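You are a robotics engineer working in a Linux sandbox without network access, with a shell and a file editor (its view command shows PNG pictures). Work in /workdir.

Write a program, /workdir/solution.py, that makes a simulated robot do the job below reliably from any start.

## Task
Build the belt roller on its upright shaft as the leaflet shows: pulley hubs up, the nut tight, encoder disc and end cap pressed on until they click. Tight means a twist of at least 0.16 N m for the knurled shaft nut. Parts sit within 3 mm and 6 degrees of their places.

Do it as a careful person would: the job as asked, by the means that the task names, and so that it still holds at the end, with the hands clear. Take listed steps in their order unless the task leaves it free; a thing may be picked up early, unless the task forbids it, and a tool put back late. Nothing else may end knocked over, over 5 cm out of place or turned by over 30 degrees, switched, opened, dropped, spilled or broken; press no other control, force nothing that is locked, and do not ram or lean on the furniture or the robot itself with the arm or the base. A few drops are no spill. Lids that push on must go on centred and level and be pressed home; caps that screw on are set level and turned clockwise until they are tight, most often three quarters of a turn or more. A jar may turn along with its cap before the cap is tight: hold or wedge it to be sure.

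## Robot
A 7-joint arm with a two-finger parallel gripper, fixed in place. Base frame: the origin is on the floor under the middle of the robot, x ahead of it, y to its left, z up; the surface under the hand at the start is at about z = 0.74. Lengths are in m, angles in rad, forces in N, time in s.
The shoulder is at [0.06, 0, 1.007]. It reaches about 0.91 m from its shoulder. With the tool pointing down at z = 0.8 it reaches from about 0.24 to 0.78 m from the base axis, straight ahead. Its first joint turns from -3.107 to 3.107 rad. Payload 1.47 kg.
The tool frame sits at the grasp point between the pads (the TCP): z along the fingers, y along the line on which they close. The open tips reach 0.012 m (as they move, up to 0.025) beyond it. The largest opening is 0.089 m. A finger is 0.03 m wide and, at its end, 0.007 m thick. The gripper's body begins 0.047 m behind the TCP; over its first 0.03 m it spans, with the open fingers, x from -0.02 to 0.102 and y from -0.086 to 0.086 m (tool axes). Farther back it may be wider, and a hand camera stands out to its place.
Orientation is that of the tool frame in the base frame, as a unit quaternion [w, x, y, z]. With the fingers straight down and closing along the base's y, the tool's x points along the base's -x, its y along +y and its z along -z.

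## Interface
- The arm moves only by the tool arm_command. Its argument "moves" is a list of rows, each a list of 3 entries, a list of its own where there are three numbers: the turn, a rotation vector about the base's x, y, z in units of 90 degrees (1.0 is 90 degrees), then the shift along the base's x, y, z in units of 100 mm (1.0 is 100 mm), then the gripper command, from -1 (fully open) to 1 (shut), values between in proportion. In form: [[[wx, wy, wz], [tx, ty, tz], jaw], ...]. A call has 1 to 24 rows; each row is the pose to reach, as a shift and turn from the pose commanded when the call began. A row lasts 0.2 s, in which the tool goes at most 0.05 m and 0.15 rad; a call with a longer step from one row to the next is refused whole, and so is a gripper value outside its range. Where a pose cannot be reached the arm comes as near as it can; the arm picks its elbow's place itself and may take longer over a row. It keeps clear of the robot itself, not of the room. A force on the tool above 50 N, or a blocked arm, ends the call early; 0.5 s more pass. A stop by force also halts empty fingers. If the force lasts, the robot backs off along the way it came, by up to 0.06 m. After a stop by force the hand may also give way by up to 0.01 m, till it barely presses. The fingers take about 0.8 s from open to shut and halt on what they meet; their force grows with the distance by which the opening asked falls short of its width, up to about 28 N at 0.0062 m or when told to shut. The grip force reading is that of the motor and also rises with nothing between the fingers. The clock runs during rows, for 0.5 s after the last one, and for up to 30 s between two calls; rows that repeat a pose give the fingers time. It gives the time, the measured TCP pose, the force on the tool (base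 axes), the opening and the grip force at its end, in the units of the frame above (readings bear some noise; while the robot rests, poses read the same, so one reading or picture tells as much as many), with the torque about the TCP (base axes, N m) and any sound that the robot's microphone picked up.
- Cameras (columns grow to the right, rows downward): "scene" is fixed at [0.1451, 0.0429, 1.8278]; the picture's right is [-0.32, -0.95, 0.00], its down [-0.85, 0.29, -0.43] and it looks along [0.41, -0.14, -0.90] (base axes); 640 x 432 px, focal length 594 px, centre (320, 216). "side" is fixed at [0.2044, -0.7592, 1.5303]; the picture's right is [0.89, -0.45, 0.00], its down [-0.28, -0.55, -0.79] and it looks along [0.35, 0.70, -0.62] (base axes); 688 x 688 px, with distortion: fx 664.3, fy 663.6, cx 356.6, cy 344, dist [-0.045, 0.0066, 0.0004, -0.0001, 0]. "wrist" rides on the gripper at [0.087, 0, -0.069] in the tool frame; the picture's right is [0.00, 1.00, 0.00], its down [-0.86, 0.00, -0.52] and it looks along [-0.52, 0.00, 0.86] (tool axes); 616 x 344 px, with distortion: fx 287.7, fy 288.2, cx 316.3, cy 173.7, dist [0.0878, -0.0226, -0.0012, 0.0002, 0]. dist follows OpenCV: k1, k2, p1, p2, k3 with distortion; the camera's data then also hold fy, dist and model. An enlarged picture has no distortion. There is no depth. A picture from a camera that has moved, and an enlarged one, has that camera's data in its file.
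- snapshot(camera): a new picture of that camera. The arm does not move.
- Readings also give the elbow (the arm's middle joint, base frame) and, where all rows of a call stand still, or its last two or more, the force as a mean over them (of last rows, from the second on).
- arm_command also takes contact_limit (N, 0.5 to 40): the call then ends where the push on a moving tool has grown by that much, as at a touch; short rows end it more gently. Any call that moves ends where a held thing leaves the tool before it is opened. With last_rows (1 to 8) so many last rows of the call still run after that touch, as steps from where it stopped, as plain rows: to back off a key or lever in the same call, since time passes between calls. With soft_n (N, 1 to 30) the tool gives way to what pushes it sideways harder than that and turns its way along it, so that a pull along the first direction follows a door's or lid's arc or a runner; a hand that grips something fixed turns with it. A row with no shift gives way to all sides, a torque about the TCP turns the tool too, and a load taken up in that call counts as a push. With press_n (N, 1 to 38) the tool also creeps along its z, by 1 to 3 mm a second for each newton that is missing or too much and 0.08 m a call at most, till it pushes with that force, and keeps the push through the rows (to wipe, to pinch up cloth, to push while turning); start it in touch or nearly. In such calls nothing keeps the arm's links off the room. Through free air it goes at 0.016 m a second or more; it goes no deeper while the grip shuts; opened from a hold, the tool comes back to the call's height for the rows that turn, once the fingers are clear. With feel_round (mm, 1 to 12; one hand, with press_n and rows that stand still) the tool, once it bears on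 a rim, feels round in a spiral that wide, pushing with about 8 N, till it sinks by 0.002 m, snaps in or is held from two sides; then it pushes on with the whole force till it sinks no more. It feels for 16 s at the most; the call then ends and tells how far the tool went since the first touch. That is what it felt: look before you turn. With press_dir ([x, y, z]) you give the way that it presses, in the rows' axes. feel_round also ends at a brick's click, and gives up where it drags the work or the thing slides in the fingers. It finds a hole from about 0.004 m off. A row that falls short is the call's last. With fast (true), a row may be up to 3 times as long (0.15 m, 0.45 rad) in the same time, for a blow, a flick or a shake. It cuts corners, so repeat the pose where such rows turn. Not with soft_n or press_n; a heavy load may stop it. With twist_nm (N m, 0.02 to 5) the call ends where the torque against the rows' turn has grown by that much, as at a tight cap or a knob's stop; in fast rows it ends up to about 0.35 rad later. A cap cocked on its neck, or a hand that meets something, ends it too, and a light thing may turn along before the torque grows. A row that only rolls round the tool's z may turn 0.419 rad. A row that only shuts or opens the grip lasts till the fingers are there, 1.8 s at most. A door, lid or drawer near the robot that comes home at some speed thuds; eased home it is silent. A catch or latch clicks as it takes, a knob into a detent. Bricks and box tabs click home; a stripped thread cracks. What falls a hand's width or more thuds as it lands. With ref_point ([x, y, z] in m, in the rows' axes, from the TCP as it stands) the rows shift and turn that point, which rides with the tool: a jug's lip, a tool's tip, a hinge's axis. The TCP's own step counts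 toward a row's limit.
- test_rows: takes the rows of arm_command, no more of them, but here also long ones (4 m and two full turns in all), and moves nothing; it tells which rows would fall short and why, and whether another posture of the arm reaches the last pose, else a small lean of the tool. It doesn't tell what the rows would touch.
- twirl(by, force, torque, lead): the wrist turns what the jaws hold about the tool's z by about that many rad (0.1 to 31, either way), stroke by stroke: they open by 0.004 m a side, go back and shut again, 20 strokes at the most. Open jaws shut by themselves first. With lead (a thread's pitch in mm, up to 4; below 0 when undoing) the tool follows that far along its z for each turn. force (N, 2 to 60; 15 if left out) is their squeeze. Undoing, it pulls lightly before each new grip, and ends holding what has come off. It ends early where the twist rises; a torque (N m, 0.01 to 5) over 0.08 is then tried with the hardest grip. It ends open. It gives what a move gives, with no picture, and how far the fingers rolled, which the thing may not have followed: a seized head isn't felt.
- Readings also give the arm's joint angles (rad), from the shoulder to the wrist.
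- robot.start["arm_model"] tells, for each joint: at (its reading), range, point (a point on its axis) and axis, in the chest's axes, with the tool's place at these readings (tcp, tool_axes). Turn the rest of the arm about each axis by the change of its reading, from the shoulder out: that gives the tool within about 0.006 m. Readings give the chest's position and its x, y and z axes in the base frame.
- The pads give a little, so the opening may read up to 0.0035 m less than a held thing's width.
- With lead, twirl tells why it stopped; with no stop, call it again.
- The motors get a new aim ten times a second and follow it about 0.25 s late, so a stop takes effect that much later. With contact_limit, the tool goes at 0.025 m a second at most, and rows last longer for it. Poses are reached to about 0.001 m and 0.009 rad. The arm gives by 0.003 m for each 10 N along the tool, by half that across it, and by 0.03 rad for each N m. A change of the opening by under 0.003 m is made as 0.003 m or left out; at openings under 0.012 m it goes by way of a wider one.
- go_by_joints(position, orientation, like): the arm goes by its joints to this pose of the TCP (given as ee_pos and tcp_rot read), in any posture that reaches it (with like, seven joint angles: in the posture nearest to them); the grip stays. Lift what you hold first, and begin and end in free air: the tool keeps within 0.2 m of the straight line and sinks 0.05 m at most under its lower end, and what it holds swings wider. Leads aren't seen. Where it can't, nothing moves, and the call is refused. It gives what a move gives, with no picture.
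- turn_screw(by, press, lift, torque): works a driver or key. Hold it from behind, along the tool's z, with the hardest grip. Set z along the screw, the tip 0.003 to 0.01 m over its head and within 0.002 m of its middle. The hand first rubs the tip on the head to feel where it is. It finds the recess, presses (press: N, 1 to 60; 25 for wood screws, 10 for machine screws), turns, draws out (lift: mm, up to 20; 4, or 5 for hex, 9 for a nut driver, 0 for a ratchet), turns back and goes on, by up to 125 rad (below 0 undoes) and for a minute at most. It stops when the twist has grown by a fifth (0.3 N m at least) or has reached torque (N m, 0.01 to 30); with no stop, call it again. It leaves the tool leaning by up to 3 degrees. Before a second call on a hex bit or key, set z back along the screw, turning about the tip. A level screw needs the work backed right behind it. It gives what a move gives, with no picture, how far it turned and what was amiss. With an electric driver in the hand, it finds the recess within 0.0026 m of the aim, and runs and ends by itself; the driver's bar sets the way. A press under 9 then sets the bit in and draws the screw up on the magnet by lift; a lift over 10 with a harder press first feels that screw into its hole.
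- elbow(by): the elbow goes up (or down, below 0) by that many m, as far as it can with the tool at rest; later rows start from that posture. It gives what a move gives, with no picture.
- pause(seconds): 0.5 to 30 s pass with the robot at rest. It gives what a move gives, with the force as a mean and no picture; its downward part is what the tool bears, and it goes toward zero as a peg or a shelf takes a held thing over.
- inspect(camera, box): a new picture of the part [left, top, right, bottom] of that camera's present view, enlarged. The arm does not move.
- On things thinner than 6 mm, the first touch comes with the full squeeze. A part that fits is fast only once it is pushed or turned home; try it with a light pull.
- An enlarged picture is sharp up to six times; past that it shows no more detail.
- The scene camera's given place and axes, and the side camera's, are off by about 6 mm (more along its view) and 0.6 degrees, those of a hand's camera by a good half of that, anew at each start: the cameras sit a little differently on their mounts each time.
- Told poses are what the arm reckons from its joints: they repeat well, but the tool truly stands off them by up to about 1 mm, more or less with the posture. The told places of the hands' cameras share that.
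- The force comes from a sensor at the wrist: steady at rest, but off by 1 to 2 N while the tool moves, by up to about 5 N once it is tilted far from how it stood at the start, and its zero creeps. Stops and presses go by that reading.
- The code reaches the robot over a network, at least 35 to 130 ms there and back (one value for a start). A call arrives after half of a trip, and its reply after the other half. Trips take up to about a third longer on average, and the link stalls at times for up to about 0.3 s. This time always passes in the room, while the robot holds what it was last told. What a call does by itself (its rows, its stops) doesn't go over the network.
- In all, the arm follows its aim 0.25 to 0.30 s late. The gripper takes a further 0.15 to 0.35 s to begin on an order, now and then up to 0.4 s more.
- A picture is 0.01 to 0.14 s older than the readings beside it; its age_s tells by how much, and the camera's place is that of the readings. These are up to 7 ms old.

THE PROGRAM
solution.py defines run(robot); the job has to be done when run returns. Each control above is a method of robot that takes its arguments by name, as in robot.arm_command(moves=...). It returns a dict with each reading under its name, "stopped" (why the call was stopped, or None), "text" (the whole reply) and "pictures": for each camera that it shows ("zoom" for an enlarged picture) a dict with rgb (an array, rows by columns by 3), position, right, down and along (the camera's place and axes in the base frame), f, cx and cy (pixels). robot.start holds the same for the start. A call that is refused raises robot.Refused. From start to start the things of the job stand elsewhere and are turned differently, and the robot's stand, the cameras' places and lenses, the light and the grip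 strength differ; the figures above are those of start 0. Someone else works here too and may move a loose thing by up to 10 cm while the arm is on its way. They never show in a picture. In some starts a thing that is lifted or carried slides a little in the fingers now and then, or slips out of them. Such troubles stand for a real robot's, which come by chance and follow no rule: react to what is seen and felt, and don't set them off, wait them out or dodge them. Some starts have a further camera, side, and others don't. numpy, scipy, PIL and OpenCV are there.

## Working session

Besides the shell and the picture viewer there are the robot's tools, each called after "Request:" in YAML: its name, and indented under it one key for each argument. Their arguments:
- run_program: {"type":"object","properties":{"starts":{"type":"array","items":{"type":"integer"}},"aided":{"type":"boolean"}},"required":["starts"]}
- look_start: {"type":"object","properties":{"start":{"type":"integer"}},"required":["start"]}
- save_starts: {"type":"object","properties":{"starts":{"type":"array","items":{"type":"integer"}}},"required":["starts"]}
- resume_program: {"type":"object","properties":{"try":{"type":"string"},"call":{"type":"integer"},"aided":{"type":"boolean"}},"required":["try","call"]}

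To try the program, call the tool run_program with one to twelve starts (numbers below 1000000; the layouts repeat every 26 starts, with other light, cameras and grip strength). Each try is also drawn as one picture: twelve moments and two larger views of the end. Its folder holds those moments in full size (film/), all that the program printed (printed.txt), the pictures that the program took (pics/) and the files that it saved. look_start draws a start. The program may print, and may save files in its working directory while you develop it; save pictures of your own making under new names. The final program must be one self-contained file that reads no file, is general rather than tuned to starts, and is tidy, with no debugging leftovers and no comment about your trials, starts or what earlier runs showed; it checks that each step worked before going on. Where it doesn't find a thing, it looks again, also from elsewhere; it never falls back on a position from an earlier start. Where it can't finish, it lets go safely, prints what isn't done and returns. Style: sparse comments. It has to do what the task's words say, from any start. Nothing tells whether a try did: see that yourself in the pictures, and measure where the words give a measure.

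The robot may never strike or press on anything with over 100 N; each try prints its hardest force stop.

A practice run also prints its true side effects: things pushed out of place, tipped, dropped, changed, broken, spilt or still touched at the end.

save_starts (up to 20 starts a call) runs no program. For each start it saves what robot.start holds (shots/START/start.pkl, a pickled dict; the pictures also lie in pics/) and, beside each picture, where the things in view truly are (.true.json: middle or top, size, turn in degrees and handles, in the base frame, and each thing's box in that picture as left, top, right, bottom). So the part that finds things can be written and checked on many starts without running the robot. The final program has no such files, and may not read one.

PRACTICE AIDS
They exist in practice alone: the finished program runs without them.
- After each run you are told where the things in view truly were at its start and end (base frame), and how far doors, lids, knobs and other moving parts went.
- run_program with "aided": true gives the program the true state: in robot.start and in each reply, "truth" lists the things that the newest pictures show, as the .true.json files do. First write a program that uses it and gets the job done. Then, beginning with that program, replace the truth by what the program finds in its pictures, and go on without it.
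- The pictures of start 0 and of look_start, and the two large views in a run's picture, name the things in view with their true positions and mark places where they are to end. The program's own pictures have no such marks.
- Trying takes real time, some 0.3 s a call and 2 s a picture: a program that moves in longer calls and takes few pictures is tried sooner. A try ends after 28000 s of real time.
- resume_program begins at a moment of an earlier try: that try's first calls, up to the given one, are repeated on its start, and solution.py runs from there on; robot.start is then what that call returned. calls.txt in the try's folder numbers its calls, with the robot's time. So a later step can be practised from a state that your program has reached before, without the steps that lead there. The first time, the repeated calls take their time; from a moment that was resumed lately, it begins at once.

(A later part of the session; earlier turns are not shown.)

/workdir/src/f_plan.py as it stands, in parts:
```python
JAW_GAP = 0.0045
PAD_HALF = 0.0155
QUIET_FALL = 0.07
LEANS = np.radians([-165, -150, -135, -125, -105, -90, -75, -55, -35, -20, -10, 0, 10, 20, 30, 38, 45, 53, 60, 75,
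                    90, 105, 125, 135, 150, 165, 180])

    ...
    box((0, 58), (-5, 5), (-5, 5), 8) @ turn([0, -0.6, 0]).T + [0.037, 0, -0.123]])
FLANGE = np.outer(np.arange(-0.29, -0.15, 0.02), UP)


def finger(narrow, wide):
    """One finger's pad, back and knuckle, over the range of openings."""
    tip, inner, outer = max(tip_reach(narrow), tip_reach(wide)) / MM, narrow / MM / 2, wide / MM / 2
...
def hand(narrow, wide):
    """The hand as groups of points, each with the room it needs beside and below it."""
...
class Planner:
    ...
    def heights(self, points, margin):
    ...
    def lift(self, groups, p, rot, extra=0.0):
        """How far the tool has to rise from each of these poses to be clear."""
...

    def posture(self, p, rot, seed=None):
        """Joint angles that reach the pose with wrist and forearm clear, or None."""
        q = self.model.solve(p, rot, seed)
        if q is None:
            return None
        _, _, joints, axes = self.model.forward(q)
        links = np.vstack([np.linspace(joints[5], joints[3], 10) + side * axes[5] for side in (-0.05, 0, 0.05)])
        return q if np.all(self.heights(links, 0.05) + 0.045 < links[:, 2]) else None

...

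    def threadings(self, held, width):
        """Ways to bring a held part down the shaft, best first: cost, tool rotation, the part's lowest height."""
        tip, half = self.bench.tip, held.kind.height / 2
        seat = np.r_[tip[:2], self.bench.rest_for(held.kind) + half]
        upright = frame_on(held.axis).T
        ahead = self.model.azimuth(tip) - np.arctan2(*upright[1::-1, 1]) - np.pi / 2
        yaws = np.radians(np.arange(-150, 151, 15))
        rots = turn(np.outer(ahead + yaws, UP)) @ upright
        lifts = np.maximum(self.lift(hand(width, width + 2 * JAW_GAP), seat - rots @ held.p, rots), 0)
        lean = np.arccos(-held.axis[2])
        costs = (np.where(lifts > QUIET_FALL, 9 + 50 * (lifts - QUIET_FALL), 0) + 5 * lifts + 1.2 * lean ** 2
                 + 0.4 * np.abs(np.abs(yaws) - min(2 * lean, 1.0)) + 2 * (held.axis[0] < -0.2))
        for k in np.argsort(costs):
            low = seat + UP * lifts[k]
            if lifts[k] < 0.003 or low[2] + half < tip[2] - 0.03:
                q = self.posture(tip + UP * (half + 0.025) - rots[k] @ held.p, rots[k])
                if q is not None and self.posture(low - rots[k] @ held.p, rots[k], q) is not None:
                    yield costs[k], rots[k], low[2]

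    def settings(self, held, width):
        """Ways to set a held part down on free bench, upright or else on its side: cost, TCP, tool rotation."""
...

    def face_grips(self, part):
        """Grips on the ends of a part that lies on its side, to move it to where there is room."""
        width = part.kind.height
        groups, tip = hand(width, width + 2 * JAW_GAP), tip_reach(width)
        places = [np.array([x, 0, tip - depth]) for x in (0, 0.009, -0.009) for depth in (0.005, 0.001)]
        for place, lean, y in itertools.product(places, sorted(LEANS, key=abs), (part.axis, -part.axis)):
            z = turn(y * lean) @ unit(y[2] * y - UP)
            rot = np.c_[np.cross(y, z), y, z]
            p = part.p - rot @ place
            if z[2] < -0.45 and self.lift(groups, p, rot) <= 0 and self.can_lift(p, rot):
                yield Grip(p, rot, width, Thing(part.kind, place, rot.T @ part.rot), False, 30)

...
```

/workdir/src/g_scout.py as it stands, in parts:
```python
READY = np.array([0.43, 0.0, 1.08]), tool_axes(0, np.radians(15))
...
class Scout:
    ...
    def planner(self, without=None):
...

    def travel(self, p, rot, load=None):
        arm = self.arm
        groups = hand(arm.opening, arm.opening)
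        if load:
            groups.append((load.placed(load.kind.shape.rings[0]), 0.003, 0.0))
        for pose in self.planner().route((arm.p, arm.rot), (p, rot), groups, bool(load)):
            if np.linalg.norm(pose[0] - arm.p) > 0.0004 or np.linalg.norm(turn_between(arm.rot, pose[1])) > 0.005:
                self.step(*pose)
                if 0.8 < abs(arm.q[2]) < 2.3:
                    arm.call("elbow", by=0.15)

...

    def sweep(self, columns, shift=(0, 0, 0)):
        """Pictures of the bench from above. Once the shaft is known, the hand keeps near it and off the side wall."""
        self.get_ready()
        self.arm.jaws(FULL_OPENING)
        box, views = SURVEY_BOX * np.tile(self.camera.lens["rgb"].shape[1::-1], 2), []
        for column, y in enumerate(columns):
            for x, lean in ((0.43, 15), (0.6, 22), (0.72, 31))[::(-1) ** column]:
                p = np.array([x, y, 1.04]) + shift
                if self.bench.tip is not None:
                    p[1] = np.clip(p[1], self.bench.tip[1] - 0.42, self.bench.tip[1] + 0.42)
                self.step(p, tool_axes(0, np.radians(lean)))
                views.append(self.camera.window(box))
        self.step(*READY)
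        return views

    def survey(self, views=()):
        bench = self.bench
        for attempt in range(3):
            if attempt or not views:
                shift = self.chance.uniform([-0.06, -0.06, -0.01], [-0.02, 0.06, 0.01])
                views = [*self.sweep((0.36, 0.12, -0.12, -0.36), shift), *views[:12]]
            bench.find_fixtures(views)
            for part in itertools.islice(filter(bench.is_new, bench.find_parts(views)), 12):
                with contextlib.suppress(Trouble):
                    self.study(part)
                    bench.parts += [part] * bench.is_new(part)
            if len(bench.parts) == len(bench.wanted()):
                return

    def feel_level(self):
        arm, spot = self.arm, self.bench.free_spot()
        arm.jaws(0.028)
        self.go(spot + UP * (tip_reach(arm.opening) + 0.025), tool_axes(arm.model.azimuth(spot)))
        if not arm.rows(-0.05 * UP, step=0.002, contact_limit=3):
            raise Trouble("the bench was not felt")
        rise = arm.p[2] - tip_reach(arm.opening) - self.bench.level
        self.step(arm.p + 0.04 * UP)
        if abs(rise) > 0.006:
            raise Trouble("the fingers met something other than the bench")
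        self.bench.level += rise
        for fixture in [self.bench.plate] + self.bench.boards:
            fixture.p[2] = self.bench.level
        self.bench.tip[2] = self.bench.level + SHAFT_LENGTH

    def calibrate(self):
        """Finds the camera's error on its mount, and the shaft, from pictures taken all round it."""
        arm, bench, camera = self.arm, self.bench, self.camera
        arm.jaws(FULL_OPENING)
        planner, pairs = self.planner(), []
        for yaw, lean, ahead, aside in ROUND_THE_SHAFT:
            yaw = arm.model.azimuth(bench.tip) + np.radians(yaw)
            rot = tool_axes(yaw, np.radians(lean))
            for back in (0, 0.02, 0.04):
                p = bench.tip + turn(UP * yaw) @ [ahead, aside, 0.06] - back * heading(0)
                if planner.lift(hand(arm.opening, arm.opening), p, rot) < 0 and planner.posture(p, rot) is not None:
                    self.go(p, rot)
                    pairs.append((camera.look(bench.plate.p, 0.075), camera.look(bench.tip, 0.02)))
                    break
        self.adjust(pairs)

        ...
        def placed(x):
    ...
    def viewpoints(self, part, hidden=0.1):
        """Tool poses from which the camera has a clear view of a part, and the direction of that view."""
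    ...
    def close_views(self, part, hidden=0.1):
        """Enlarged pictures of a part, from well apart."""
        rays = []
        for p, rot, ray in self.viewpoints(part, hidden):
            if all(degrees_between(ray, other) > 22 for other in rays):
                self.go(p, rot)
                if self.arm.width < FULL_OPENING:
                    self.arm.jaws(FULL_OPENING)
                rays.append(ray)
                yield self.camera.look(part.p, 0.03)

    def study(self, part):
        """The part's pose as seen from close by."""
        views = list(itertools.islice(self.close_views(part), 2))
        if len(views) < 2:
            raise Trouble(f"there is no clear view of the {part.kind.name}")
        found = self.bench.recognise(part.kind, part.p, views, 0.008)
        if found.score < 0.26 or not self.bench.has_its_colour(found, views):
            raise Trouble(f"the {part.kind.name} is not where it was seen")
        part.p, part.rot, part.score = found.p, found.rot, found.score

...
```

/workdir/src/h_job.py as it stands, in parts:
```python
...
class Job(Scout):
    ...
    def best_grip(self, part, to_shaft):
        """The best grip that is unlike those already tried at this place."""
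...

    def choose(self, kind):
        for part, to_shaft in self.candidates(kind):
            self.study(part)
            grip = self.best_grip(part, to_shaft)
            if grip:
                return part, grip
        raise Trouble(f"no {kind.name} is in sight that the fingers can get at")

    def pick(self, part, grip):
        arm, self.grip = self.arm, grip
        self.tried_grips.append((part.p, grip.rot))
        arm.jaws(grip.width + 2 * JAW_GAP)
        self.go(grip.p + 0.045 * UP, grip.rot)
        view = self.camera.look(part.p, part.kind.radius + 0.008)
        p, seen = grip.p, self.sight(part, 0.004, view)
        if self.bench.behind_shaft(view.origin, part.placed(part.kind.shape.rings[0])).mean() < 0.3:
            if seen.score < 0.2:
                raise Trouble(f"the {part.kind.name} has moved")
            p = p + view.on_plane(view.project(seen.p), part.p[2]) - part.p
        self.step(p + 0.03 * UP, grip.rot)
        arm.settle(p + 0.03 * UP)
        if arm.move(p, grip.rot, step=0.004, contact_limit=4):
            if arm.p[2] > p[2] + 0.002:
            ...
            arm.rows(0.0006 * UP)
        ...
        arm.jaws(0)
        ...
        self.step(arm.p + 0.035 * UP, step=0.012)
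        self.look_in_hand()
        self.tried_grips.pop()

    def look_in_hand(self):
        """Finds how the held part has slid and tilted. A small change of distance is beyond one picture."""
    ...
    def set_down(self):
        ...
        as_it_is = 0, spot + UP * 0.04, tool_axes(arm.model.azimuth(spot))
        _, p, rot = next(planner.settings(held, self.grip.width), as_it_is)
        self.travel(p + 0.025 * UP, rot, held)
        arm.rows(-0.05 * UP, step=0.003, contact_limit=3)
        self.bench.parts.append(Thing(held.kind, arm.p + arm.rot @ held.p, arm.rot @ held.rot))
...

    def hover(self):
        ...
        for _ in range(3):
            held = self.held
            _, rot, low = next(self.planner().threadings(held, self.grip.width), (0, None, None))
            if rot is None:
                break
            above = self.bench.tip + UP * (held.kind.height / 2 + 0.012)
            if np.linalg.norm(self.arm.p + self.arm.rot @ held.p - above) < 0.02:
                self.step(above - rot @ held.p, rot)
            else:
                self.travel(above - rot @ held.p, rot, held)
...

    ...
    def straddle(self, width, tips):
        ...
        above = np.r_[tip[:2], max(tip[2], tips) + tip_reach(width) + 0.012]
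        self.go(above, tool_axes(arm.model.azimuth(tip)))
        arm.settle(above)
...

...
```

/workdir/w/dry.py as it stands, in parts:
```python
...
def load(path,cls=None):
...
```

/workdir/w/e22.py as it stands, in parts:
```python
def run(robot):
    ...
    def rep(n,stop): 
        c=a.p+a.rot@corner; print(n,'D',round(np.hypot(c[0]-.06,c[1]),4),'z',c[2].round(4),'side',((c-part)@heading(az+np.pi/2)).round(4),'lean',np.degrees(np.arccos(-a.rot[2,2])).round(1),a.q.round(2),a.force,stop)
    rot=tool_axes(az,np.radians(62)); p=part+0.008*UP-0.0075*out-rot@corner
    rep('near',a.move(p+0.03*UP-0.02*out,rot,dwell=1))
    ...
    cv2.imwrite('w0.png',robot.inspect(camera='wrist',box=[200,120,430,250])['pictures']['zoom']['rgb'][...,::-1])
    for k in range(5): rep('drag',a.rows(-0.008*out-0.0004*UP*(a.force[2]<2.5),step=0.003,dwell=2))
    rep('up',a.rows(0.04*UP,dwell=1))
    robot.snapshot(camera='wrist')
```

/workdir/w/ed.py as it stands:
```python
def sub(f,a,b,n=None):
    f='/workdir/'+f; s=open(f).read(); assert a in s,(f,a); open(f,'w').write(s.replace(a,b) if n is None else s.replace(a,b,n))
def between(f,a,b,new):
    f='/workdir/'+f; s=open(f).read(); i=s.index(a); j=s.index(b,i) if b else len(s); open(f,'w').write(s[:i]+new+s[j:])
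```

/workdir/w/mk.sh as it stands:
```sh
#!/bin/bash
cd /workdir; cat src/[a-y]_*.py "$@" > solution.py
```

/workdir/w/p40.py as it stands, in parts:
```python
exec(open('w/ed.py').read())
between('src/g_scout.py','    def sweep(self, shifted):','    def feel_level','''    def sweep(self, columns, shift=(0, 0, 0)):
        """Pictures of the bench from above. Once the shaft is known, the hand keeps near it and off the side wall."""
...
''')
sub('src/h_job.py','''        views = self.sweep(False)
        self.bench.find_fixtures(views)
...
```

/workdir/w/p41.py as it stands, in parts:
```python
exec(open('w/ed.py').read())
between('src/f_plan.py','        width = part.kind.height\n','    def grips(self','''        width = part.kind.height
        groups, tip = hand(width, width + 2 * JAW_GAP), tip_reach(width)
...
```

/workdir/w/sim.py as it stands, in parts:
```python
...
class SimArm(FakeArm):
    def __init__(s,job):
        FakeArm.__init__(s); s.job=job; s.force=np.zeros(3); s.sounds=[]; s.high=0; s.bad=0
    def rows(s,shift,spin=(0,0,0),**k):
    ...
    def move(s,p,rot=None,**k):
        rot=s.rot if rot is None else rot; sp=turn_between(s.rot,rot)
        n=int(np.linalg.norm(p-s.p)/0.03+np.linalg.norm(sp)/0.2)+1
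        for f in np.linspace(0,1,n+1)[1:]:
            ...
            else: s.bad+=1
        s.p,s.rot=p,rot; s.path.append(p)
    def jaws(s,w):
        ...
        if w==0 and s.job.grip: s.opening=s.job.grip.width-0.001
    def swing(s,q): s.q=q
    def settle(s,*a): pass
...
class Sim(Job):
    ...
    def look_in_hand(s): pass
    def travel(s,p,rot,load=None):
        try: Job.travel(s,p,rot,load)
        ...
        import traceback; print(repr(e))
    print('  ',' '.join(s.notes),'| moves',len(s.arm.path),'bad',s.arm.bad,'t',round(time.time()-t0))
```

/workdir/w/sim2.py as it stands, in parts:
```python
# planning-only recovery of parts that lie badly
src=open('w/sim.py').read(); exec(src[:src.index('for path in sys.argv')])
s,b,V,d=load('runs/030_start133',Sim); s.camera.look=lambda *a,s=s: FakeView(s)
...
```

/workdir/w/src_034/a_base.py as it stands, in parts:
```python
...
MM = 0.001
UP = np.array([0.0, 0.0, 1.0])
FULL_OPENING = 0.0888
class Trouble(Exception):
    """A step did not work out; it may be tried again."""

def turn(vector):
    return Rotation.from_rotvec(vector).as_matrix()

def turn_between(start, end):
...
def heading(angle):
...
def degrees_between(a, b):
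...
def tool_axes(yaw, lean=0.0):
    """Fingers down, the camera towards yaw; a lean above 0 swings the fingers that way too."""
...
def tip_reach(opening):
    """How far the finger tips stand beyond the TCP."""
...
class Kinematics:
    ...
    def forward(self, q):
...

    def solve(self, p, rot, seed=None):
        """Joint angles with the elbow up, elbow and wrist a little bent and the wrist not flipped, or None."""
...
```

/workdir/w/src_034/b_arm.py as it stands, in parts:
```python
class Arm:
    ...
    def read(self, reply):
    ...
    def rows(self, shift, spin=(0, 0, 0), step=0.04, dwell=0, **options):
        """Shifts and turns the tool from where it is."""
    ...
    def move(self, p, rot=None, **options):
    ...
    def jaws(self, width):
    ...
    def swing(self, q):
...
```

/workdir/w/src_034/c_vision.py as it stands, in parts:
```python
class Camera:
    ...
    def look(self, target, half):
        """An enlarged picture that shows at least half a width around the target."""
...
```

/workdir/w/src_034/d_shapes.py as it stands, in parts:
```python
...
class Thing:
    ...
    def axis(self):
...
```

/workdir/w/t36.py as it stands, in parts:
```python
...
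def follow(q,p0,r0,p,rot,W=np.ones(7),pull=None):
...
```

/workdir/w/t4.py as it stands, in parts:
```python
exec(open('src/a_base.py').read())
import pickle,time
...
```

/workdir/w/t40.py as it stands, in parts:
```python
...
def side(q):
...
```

Request:
resume_program:
  try: "035_start150"
  call: 394

```text
start 150: the program ran to its end; ended at 623 s after 14 calls; force stops 0; side effects: none; picture: runs/041_start150/film.png
truly, at the start (base frame, m): ball bearing middle [0.487, -0.097, 0.744], turned -145.0 degrees; short spacer middle [0.521, 0.013, 0.745], turned -6.0 degrees; belt pulley middle [0.498, 0.283, 0.748], turned -9.0 degrees; belt pulley middle [0.582, 0.178, 0.756], turned 156.0 degrees; belt pulley middle [0.783, 0.089, 0.748], turned 134.0 degrees; long spacer middle [0.667, -0.137, 0.759], turned -22.0 degrees; belt pulley middle [0.583, 0.112, 0.756], turned -24.0 degrees; belt pulley middle [0.642, 0.176, 0.756], turned -53.0 degrees; belt pulley middle [0.823, 0.27, 0.748], turned -64.0 degrees; short spacer middle [0.549, -0.343, 0.745], turned 81.0 degrees; ball bearing middle [0.74, -0.08, 0.744], turned 149.0 degrees; knurled shaft nut middle [0.484, -0.164, 0.746], turned 32.0 degrees; encoder disc middle [0.583, 0.003, 0.746], turned -76.0 degrees; shaft end cap middle [0.663, -0.397, 0.747], turned -81.0 degrees
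truly, at the end (base frame, m): ball bearing middle [0.685, -0.005, 0.778], turned -132.0 degrees; short spacer middle [0.521, 0.013, 0.745], turned -6.0 degrees; belt pulley middle [0.498, 0.283, 0.748], turned -9.0 degrees; belt pulley middle [0.582, 0.178, 0.756], turned 156.0 degrees; belt pulley middle [0.783, 0.089, 0.748], turned 134.0 degrees; long spacer middle [0.667, -0.137, 0.759], turned -22.0 degrees; belt pulley middle [0.583, 0.112, 0.756], turned -24.0 degrees; belt pulley middle [0.642, 0.176, 0.756], turned -53.0 degrees; belt pulley middle [0.913, 0.282, 0.748], turned -60.0 degrees; short spacer middle [0.685, -0.005, 0.787], turned 9.0 degrees; ball bearing middle [0.74, -0.08, 0.744], turned 149.0 degrees; knurled shaft nut middle [0.484, -0.164, 0.746], turned 32.0 degrees; encoder disc middle [0.583, 0.003, 0.746], turned -76.0 degrees; shaft end cap middle [0.663, -0.397, 0.747], turned -81.0 degrees; pulley board middle [0.636, 0.196, 0.747], turned -91.0 degrees; leaflet middle [0.903, -0.182, 0.873], turned -88.0 degrees
near D 0.8708 z 0.7861 side 0.0003 lean 62.0 [ 0.32  1.31  0.    1.   -0.01 -0.25  0.  ] [0.  0.3 0. ] None
over D 0.891 z 0.7608 side 0.0005 lean 62.0 [ 0.32  1.57  0.01  0.58 -0.01 -0.09  0.  ] [0.43 0.   0.46] None
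touch D 0.8915 z 0.7559 side 0.0006 lean 62.0 [ 0.32  1.62  0.01  0.49 -0.01 -0.05  0.  ] [-1.1 -0.4  1. ] stopped in row 8: the force on the tool changed by as much as was asked; the commanded pose now lies on the row's line, as far along as the tool got
drag D 0.8828 z 0.7557 side 0.0 lean 62.0 [ 0.32  1.49  0.    0.74 -0.01 -0.17  0.  ] [-0.32  0.09  0.1 ] None
drag D 0.875 z 0.7551 side 0.0007 lean 62.0 [ 0.32  1.43  0.    0.85 -0.01 -0.23  0.  ] [-0.24  0.31  0.36] None
drag D 0.8669 z 0.7543 side 0.0002 lean 62.0 [ 0.32  1.39  0.    0.95 -0.01 -0.27  0.  ] [-0.13  0.01  0.  ] None
drag D 0.859 z 0.7543 side 0.0001 lean 62.0 [ 0.32  1.35  0.    1.03 -0.01 -0.31  0.  ] [-0.04  0.13 -0.05] None
drag D 0.851 z 0.7537 side 0.0003 lean 62.0 [ 0.32  1.31  0.    1.1  -0.   -0.35  0.  ] [0.1  0.37 0.1 ] None
up D 0.8512 z 0.7956 side 0.0 lean 62.1 [ 0.32  1.2  -0.    1.19 -0.   -0.33  0.  ] [0.4 0.  0.2] None
```

```bash
cd /workdir && python - <<'E'
exec(open('w/ed.py').read())
between('w/e22.py',"    for k in range(5)","    rep('up'","""    rep('press',a.rows((0,0,0),dwell=4,press_n=5,press_dir=[0,0,-1]))
    for k in range(3): rep('drag',a.rows(-0.012*out,step=0.002,press_n=5,press_dir=[0,0,-1]))
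""")
E
w/mk.sh w/e22.py
```

```text
(no output)
```

Request:
resume_program:
  try: "035_start150"
  call: 394

```text
start 150: the program ran to its end; ended at 622 s after 13 calls; force stops 0; side effects: none; picture: runs/042_start150/film.png
truly, at the start (base frame, m): ball bearing middle [0.487, -0.097, 0.744], turned -145.0 degrees; short spacer middle [0.521, 0.013, 0.745], turned -6.0 degrees; belt pulley middle [0.498, 0.283, 0.748], turned -9.0 degrees; belt pulley middle [0.582, 0.178, 0.756], turned 156.0 degrees; belt pulley middle [0.783, 0.089, 0.748], turned 134.0 degrees; long spacer middle [0.667, -0.137, 0.759], turned -22.0 degrees; belt pulley middle [0.583, 0.112, 0.756], turned -24.0 degrees; belt pulley middle [0.642, 0.176, 0.756], turned -53.0 degrees; belt pulley middle [0.823, 0.27, 0.748], turned -64.0 degrees; short spacer middle [0.549, -0.343, 0.745], turned 81.0 degrees; ball bearing middle [0.74, -0.08, 0.744], turned 149.0 degrees; knurled shaft nut middle [0.484, -0.164, 0.746], turned 32.0 degrees; encoder disc middle [0.583, 0.003, 0.746], turned -76.0 degrees; shaft end cap middle [0.663, -0.397, 0.747], turned -81.0 degrees
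truly, at the end (base frame, m): ball bearing middle [0.685, -0.005, 0.778], turned -132.0 degrees; short spacer middle [0.521, 0.013, 0.745], turned -6.0 degrees; belt pulley middle [0.498, 0.283, 0.748], turned -9.0 degrees; belt pulley middle [0.582, 0.178, 0.756], turned 156.0 degrees; belt pulley middle [0.783, 0.089, 0.748], turned 134.0 degrees; long spacer middle [0.667, -0.137, 0.759], turned -22.0 degrees; belt pulley middle [0.583, 0.112, 0.756], turned -24.0 degrees; belt pulley middle [0.642, 0.176, 0.756], turned -53.0 degrees; belt pulley middle [0.913, 0.282, 0.748], turned -60.0 degrees; short spacer middle [0.685, -0.005, 0.787], turned 9.0 degrees; ball bearing middle [0.74, -0.08, 0.744], turned 149.0 degrees; knurled shaft nut middle [0.484, -0.164, 0.746], turned 32.0 degrees; encoder disc middle [0.583, 0.003, 0.746], turned -76.0 degrees; shaft end cap middle [0.663, -0.397, 0.747], turned -81.0 degrees; pulley board middle [0.636, 0.196, 0.747], turned -91.0 degrees; leaflet middle [0.903, -0.182, 0.873], turned -88.0 degrees
near D 0.8708 z 0.7861 side 0.0003 lean 62.0 [ 0.32  1.31  0.    1.   -0.01 -0.25  0.  ] [0.  0.3 0. ] None
over D 0.891 z 0.7608 side 0.0005 lean 62.0 [ 0.32  1.57  0.01  0.58 -0.01 -0.09  0.  ] [0.43 0.   0.46] None
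touch D 0.8915 z 0.7559 side 0.0006 lean 62.0 [ 0.32  1.62  0.01  0.49 -0.01 -0.05  0.  ] [-1.1 -0.4  1. ] stopped in row 8: the force on the tool changed by as much as was asked; the commanded pose now lies on the row's line, as far along as the tool got
press D 0.8918 z 0.7558 side 0.0001 lean 62.4 [ 0.32  1.65  0.01  0.45 -0.01 -0.04  0.  ] [-1.2  -0.33  3.25] None
drag D 0.8804 z 0.7569 side 0.0003 lean 62.6 [ 0.32  1.47  0.    0.78 -0.02 -0.2   0.02] [-0.6  0.1  6.1] None
drag D 0.867 z 0.7424 side 0.0006 lean 62.0 [ 0.32  1.43 -0.    0.91 -0.02 -0.27  0.02] [0.  0.  0.2] None
drag D 0.8575 z 0.74 side -0.0 lean 62.8 [ 0.32  1.39 -0.    1.   -0.02 -0.34  0.02] [2.3 0.4 4.8] None
up D 0.855 z 0.7732 side -0.0002 lean 61.9 [ 0.32  1.27 -0.01  1.12 -0.01 -0.32  0.02] [ 0.4 -0.4  0. ] None
```

```bash
cd /workdir && python - <<'E'
exec(open('w/ed.py').read())
between('w/e22.py',"    rot=tool_axes(az,np.radians(62))",None,"""    a.jaws(0.043); corner=np.array([-0.0155,0,tip_reach(0.034)])
    rot=tool_axes(az,np.radians(60)); p=np.array([0.06,0,0.7425])+0.890*out-rot@corner
    rep('near',a.move(p+0.03*UP-0.02*out,rot,dwell=1))
    rep('over',a.move(p-0.02*out,rot,dwell=2,step=0.004,contact_limit=4))
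    rep('out',a.move(p,rot,step=0.004,contact_limit=4))
    rep('shut',a.jaws(0)); print(a.opening)
    cv2.imwrite('w0.png',robot.inspect(camera='wrist',box=[200,120,430,250])['pictures']['zoom']['rgb'][...,::-1])
    rep('drag',a.rows(-0.05*out,step=0.004)); print(a.opening)
    a.jaws(0.043)
    rep('up',a.rows(0.04*UP,dwell=1))
    robot.snapshot(camera='wrist')
""")
E
w/mk.sh w/e22.py
```

```text
(no output)
```

Request:
resume_program:
  try: "035_start150"
  call: 394

```text
start 150: the program ran to its end; ended at 624 s after 13 calls; force stops 0; side effects: none; picture: runs/043_start150/film.png
truly, at the start (base frame, m): ball bearing middle [0.487, -0.097, 0.744], turned -145.0 degrees; short spacer middle [0.521, 0.013, 0.745], turned -6.0 degrees; belt pulley middle [0.498, 0.283, 0.748], turned -9.0 degrees; belt pulley middle [0.582, 0.178, 0.756], turned 156.0 degrees; belt pulley middle [0.783, 0.089, 0.748], turned 134.0 degrees; long spacer middle [0.667, -0.137, 0.759], turned -22.0 degrees; belt pulley middle [0.583, 0.112, 0.756], turned -24.0 degrees; belt pulley middle [0.642, 0.176, 0.756], turned -53.0 degrees; belt pulley middle [0.823, 0.27, 0.748], turned -64.0 degrees; short spacer middle [0.549, -0.343, 0.745], turned 81.0 degrees; ball bearing middle [0.74, -0.08, 0.744], turned 149.0 degrees; knurled shaft nut middle [0.484, -0.164, 0.746], turned 32.0 degrees; encoder disc middle [0.583, 0.003, 0.746], turned -76.0 degrees; shaft end cap middle [0.663, -0.397, 0.747], turned -81.0 degrees
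truly, at the end (base frame, m): ball bearing middle [0.685, -0.005, 0.778], turned -132.0 degrees; short spacer middle [0.521, 0.013, 0.745], turned -6.0 degrees; belt pulley middle [0.498, 0.283, 0.748], turned -9.0 degrees; belt pulley middle [0.582, 0.178, 0.756], turned 156.0 degrees; belt pulley middle [0.783, 0.089, 0.748], turned 134.0 degrees; long spacer middle [0.667, -0.137, 0.759], turned -22.0 degrees; belt pulley middle [0.583, 0.112, 0.756], turned -24.0 degrees; belt pulley middle [0.642, 0.176, 0.756], turned -53.0 degrees; belt pulley middle [0.922, 0.286, 0.748], turned -60.0 degrees; short spacer middle [0.685, -0.005, 0.787], turned 9.0 degrees; ball bearing middle [0.74, -0.08, 0.744], turned 149.0 degrees; knurled shaft nut middle [0.484, -0.164, 0.746], turned 32.0 degrees; encoder disc middle [0.583, 0.003, 0.746], turned -76.0 degrees; shaft end cap middle [0.663, -0.397, 0.747], turned -81.0 degrees; pulley board middle [0.636, 0.196, 0.747], turned -91.0 degrees; leaflet middle [0.903, -0.182, 0.873], turned -88.0 degrees
near D 0.87 z 0.7731 side -0.0001 lean 60.0 [ 0.32  1.33 -0.01  0.97  0.   -0.2   0.01] [0.  0.1 0. ] None
over D 0.8699 z 0.7421 side -0.0002 lean 60.0 [ 0.32  1.43 -0.01  0.87  0.   -0.21  0.01] [-0.06  0.03  0.14] None
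out D 0.8887 z 0.7435 side 0.0001 lean 59.8 [ 0.31  1.67  0.02  0.4  -0.05  0.02  0.03] [-0.2  0.2  0.4] None
shut D 0.8887 z 0.7434 side 0.0005 lean 59.8 [ 0.31  1.67  0.04  0.4  -0.06  0.02  0.02] [-0.66 -0.09  1.1 ] None
0.0
drag D 0.8407 z 0.7426 side 0.0007 lean 59.9 [ 0.31  1.28  0.02  1.16 -0.   -0.35 -0.02] [0.1 0.1 0. ] None
0.0
up D 0.8399 z 0.7823 side 0.0007 lean 60.0 [ 0.31  1.17  0.02  1.25  0.   -0.32 -0.02] [-0.3  0.   0. ] None
```

```bash
cd /workdir && cat > w/p42.py <<'E'
exec(open('w/ed.py').read())
between('src/b_arm.py' if 'def solve' in open('src/b_arm.py').read() else 'src/a_base.py','    def solve(self',None,'''    def follow(self, q, p, rot, easing=0):
        """Joint angles for a pose by least motion from q, as the robot goes, or None. Easing unwinds the rolls."""
        q = np.array(q, float)
        for n in range(50):
            tcp, tool, points, axes = self.forward(q)
            error = np.r_[p - tcp, 0.3 * turn_between(tool, rot)]
            if n >= easing and np.linalg.norm(error) < 3e-4:
                return q if np.all((q > self.low + 0.12) & (q < self.high - 0.12)) else None
            jac = np.vstack([np.cross(axes, tcp - points).T, 0.3 * axes.T])
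            ease = -q * [0, 0, 0.6, 0, 0.3, 0, 0] * (n < easing)
            step = ease + jac.T @ np.linalg.solve(jac @ jac.T + 2e-5 * np.eye(6), error - jac @ ease)
            q += step * min(1, 0.5 / np.abs(step).max())
            q[3] = max(q[3], 0.52)
        return None

    def solve(self, p, rot, seed=None):
        """Joint angles with the elbow up, elbow and wrist a little bent and the wrist not flipped, or None."""
        wrist = p - 0.247 * rot[:, 2]
        if np.linalg.norm(wrist - self.shoulder) > 0.725:
            return None
        if seed is None:
            roll = np.angle(np.exp(1j * (self.azimuth(wrist) - np.pi / 2 - np.arctan2(rot[1, 1], rot[0, 1]))))
            seed = [self.azimuth(wrist), 0.3, 0, 1.7, 0, 1.3, roll]
        q = self.follow(seed, p, rot, 8)
        return q if q is not None and q[5] > 0.3 and abs(q[4]) < 1.7 else None
''')
f='src/f_plan.py'
sub(f,'''FLANGE = np.outer(np.arange(-0.29, -0.15, 0.02), UP)
''','''FLANGE = np.outer(np.arange(-0.29, -0.15, 0.02), UP)
# From the wrist, along the forearm's axis and the wrist's: the forearm bulges to one side.
FOREARM = np.array([(0, 10), (0, -20), (0, -50), (-40, -50), (-80, -40), (-120, -20), (-160, 0), (-210, 0), (-260, 0),
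                    (-310, 0)]) * MM
''')
between(f,'    def posture(self','    def threadings','''    def arm_is_clear(self, q):
        _, _, joints, axes = self.model.forward(q)
        links = np.vstack([joints[5] + FOREARM @ axes[4:6], (joints[5] + joints[6]) / 2,
                           joints[3] + np.outer((-0.06, 0.06), axes[3])])
        return np.all(self.heights(links, 0.06) + 0.055 < links[:, 2])

    def posture(self, p, rot, seed=None):
        """Joint angles that reach the pose with wrist, forearm and elbow clear, or None."""
        q = self.model.solve(p, rot, seed)
        return q if q is not None and self.arm_is_clear(q) else None

    def crossing(self, start, goal, groups, higher=0.0):
        """Poses for going up, across and down from one pose to another."""
        spin = turn_between(start[1], goal[1])
        travel = np.linalg.norm((goal[0] - start[0])[:2]) + 0.15 * np.linalg.norm(spin)
        shares = np.linspace(0, 1, int(travel / 0.008) + 2)
        places, rots = start[0] + np.outer(shares, goal[0] - start[0]), turn(np.outer(shares, spin)) @ start[1]
        lifts = self.lift(groups, places, rots)
        between = np.minimum(shares, 1 - shares) * travel > 0.03
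        if between.any():
            lifts[between] = self.lift(groups, places[between], rots[between], 0.008)
        lowest = self.lift([(groups[0][0], 0.002, 0.0)], places * [0, 0, 1] + [0.3, 0, 0], rots)
        height = np.max(places[:, 2] + np.maximum(lifts + 0.012, lowest + 0.04)) + higher
        return [(np.r_[p[:2], max(p[2], height)], rot) for p, rot in (start, goal)] + [goal]

    def can_follow(self, q, poses):
        """Whether the arm stays clear, and within its range, in the postures that it will take along these poses."""
        for (a, a_rot), (b, b_rot) in zip(poses, poses[1:]):
            spin = turn_between(a_rot, b_rot)
            count = int(np.ceil(max(np.linalg.norm(b - a) / 0.025, np.linalg.norm(spin) / 0.12)))
            for share in np.arange(1, count + 1) / max(count, 1):
                before, q = q, self.model.follow(q, a + share * (b - a), turn(share * spin) @ a_rot)
                if q is None or np.abs(q - before).max() > 0.6 or not self.arm_is_clear(q):
                    return False
        return True

    def route(self, q, start, goal, groups, carrying, sink):
        """Poses that lead to the goal and leave room to sink from there, or None. What is carried is kept low."""
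        level, tip = self.bench.level, self.bench.tip

        def works(poses):
            return self.can_follow(q, [start, *poses, (goal[0] - sink * UP, goal[1])])

        def through(*vias):
            stops = [start, *vias, goal]
            return [pose for a, b in zip(stops, stops[1:]) for pose in self.crossing(a, b, groups)[:2]] + [goal]

        def fingers_down(p):
            return tool_axes(self.model.azimuth(p))

        def cost(poses):
            places = np.array([start[0]] + [p for p, _ in poses])
            steps, above = np.diff(places, axis=0), (places[1:, 2] + places[:-1, 2]) / 2 - level
            spins = sum(np.linalg.norm(turn_between(a[1], b[1])) * (1 + 8 * carrying * (b[0][2] - level))
                        for a, b in zip([start] + poses, poses))
            return np.linalg.norm(steps, axis=1) @ (1 + 20 * carrying * above) + 0.08 * spins

        options = [self.crossing(start, goal, groups, higher) for higher in (0, 0.05, 0.12)]
        if not (carrying and options[0][0][0][2] > max(level + 0.12, start[0][2] + 0.03)):
            if direct := next(filter(works, options), None):
                return direct
        spots = [goal[0] + radius * heading(a) for radius in (0.07, 0.12) for a in np.arange(12) * np.pi / 6]
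        spots += [np.array([x, tip[1] + y, 0]) for x in (0.42, 0.53) for y in (-0.3, -0.15, 0, 0.15, 0.3)]
        spots += [start[0] + 0.08 * heading(a) for a in np.arange(6) * np.pi / 3]
        options.append(through(*((p, fingers_down(p)) for p, _ in (start, goal))))
        for spot in spots:
            via = np.r_[spot[:2], level if carrying else min(start[0][2], goal[0][2])]
            options += [through((via, rot)) for rot in (goal[1], start[1], fingers_down(spot))]
        return next(filter(works, sorted(options, key=cost)), None)

''')
sub(f,'''    def face_grips(self''','''    def pinch(self, part):
        """A pose for sliding an upright part nearer with the pads' corners and the arm stretched, or None."""
        azimuth, width = self.model.azimuth(part.p), 2 * part.kind.radius
        for lean in np.radians((60, 52, 45)):
            rot, out = tool_axes(azimuth, lean), heading(azimuth)
            p = np.r_[part.p[:2], self.bench.level + 0.0025] + 0.002 * out - rot @ [-PAD_HALF, 0, tip_reach(width)]
            if self.lift(hand(width, width + 2 * JAW_GAP), np.linspace(p, p - SLIDE * out, 6), rot).max() <= 0:
                return p, rot
        return None

    def face_grips(self''')
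sub(f,'QUIET_FALL = 0.07\n','QUIET_FALL = 0.07\nSLIDE = 0.045\n')
f='src/g_scout.py'
between(f,'    def travel(self','    def sweep','''    def travel(self, p, rot, load=None, sink=0.0):
        """Moves the hand to a pose if there is a clear way, and tells whether there was."""
        arm = self.arm
        groups = hand(arm.opening, arm.opening)
        if load:
            groups.append((load.placed(load.kind.shape.rings[0]), 0.003, 0.0))
        poses = self.planner().route(arm.q, (arm.p, arm.rot), (p, rot), groups, bool(load), sink)
        for pose in poses or ():
            if np.linalg.norm(pose[0] - arm.p) > 0.0004 or np.linalg.norm(turn_between(arm.rot, pose[1])) > 0.005:
                self.step(*pose)
        return poses is not None

    def go(self, p, rot, sink=0.0):
        """Moves the empty hand, by way of the ready pose if the arm's posture calls for it."""
        if abs(self.arm.q[2]) > 1.3 or not self.travel(p, rot, sink=sink):
            self.get_ready()
            if not self.travel(p, rot, sink=sink):
                raise NoWay("no clear way leads there")

    def get_ready(self):
        """Goes to the pose above the bench's near edge, with the elbow straight up."""
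        if self.bench.tip is not None and not self.travel(*READY):
            self.arm.move(np.r_[self.arm.p[:2], READY[0][2]], step=0.02)
        stop = self.arm.swing(self.arm.model.solve(*READY))
        if stop:
            raise Trouble(stop)

''')
sub('src/a_base.py','''def turn(vector):''','''class NoWay(Trouble):
    """The hand could not be brought to a pose; nothing was touched."""


def turn(vector):''')
sub(f,"tool_axes(arm.model.azimuth(spot)))\n","tool_axes(arm.model.azimuth(spot)), 0.03)\n")
sub(f,'''                    self.go(p, rot)
                    pairs.append((camera.look(bench.plate.p, 0.075), camera.look(bench.tip, 0.02)))
                    break
''','''                    with contextlib.suppress(NoWay):
                        self.go(p, rot)
                        pairs.append((camera.look(bench.plate.p, 0.075), camera.look(bench.tip, 0.02)))
                        break
''')
between(f,'        rays = []\n','    def study','''        rays = []
        for p, rot, ray in self.viewpoints(part, hidden):
            if all(degrees_between(ray, other) > 22 for other in rays):
                rays.append(ray)
                with contextlib.suppress(NoWay):
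                    self.go(p, rot)
                    if self.arm.width < FULL_OPENING:
                        self.arm.jaws(FULL_OPENING)
                    yield self.camera.look(part.p, 0.03)

''')
f='src/h_job.py'
sub(f,'''            if grip:
                return part, grip
''','''            if not grip and np.linalg.norm((part.p - self.arm.model.shoulder)[:2]) > 0.84 and self.draw_nearer(part):
                self.study(part)
                grip = self.best_grip(part, to_shaft)
            if grip:
                return part, grip
''')
sub(f,'''    def choose(self, kind):''','''    def draw_nearer(self, part):
        """Slides in a part that is too far off for a proper grip. Tells whether the fingers got to it."""
        arm, width, pinch = self.arm, 2 * part.kind.radius, self.planner(part).pinch(part)
        if pinch is None or abs(part.axis[2]) < 0.95:
            return False
        (p, rot), out = pinch, heading(arm.model.azimuth(part.p))
        arm.jaws(width + 2 * JAW_GAP)
        self.go(p - SLIDE * out + 0.04 * UP, rot, 0.04)
        self.step(p - SLIDE * out, rot, step=0.004, contact_limit=4)
        arm.move(p, rot, step=0.004, contact_limit=4)
        reached = (p - arm.p) @ out < 0.004 + 0.25 * part.kind.radius
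        if reached:
            arm.jaws(0)
        start = arm.p
        self.step(p - SLIDE * out, rot, step=0.004, contact_limit=8)
        if reached:
            part.p = part.p + (arm.p - start) * [1, 1, 0]
        arm.jaws(width + 2 * JAW_GAP)
        self.step(arm.p + 0.04 * UP, step=0.015)
        return reached

    def choose(self, kind):''')
sub(f,"self.go(grip.p + 0.045 * UP, grip.rot)","self.go(grip.p + 0.045 * UP, grip.rot, 0.045)")
sub(f,'''        _, p, rot = next(planner.settings(held, self.grip.width), as_it_is)
        self.travel(p + 0.025 * UP, rot, held)
''','''        ways = itertools.chain(planner.settings(held, self.grip.width), [as_it_is])
        if not any(self.travel(p + 0.025 * UP, rot, held, 0.025) for _, p, rot in ways):
            raise NoWay(f"no clear way leads to a place for the {held.kind.name}")
''')
between(f,'''            held = self.held
            _, rot, low''','            self.look_in_hand()\n            if np.linalg.norm(self.held.p','''            held = self.held
            above = self.bench.tip + UP * (held.kind.height / 2 + 0.012)
            for _, rot, low in itertools.islice(self.planner().threadings(held, self.grip.width), 5):
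                if self.travel(above - rot @ held.p, rot, held, above[2] - low):
                    break
            else:
                break
''')
sub(f,"self.go(above, tool_axes(arm.model.azimuth(tip)))","self.go(above, tool_axes(arm.model.azimuth(tip)), above[2] - tips - tip_reach(width))")
# dev tools
f='w/sim.py'
between(f,'        n=int(np.linalg.norm(p-s.p)/0.03',"        s.p,s.rot=p,rot; s.path",'''        n=int(np.linalg.norm(p-s.p)/0.012+np.linalg.norm(sp)/0.06)+1
        pl=s.job.planner(); low=9
        for f in np.linspace(0,1,n+1)[1:]:
            q=s.model.follow(s.q,s.p+f*(p-s.p),turn(f*sp)@s.rot)
            if q is not None:
                s.q=q; _,_,J,A=s.model.forward(q); L=np.vstack([J[5]+FOREARM@A[4:6],(J[5]+J[6])/2]); d=L-s.job.bench.tip; d[:,2]=np.maximum(d[:,2],0)
                s.near=min(s.near,np.linalg.norm(d,axis=1).min()); s.q2=max(s.q2,abs(q[2]))
            else: s.bad+=1
''')
sub(f,"s.high=0; s.bad=0","s.high=0; s.bad=0; s.near=9; s.q2=0; s.swings=0")
sub(f,"def swing(s,q): s.q=q","def swing(s,q): s.q=q; s.p,s.rot=s.model.forward(q)[:2]; s.swings+=1")
between(f,"    def travel(s,p,rot,load=None):","    def survey",'''    def travel(s,p,rot,load=None,sink=0):
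        import inspect
        r=Job.travel(s,p,rot,load,sink)
        if not r: s.notes.append('NOWAY-'+[f.function for f in inspect.stack()[1:] if f.function not in('go','<genexpr>')][0])
        return r
''')
sub(f,"'bad',s.arm.bad,","'bad',s.arm.bad,'near',round(s.arm.near,3),'q2',round(s.arm.q2,1),'swings',s.arm.swings,")
E
python w/p42.py && ls -d runs/03[0245]_start* | grep -v 148 > w/list.txt && (head -12 w/list.txt | OMP_NUM_THREADS=1 xargs python w/sim.py > w/o1.txt 2>&1 & tail -n +13 w/list.txt | OMP_NUM_THREADS=1 xargs python w/sim.py > w/o2.txt 2>&1; wait; cat w/o1.txt w/o2.txt | cut -c1-330)
```

```text
Still running in the background as job /tmp/bash_jobs.1000/0ef3c8a080e7 (pid 6956).
```

```bash
cat /tmp/bash_jobs.1000/0ef3c8a080e7/rc 2>/dev/null; cd /workdir; cat w/o1.txt w/o2.txt | cut -c1-260
```

```text
(no output)
```

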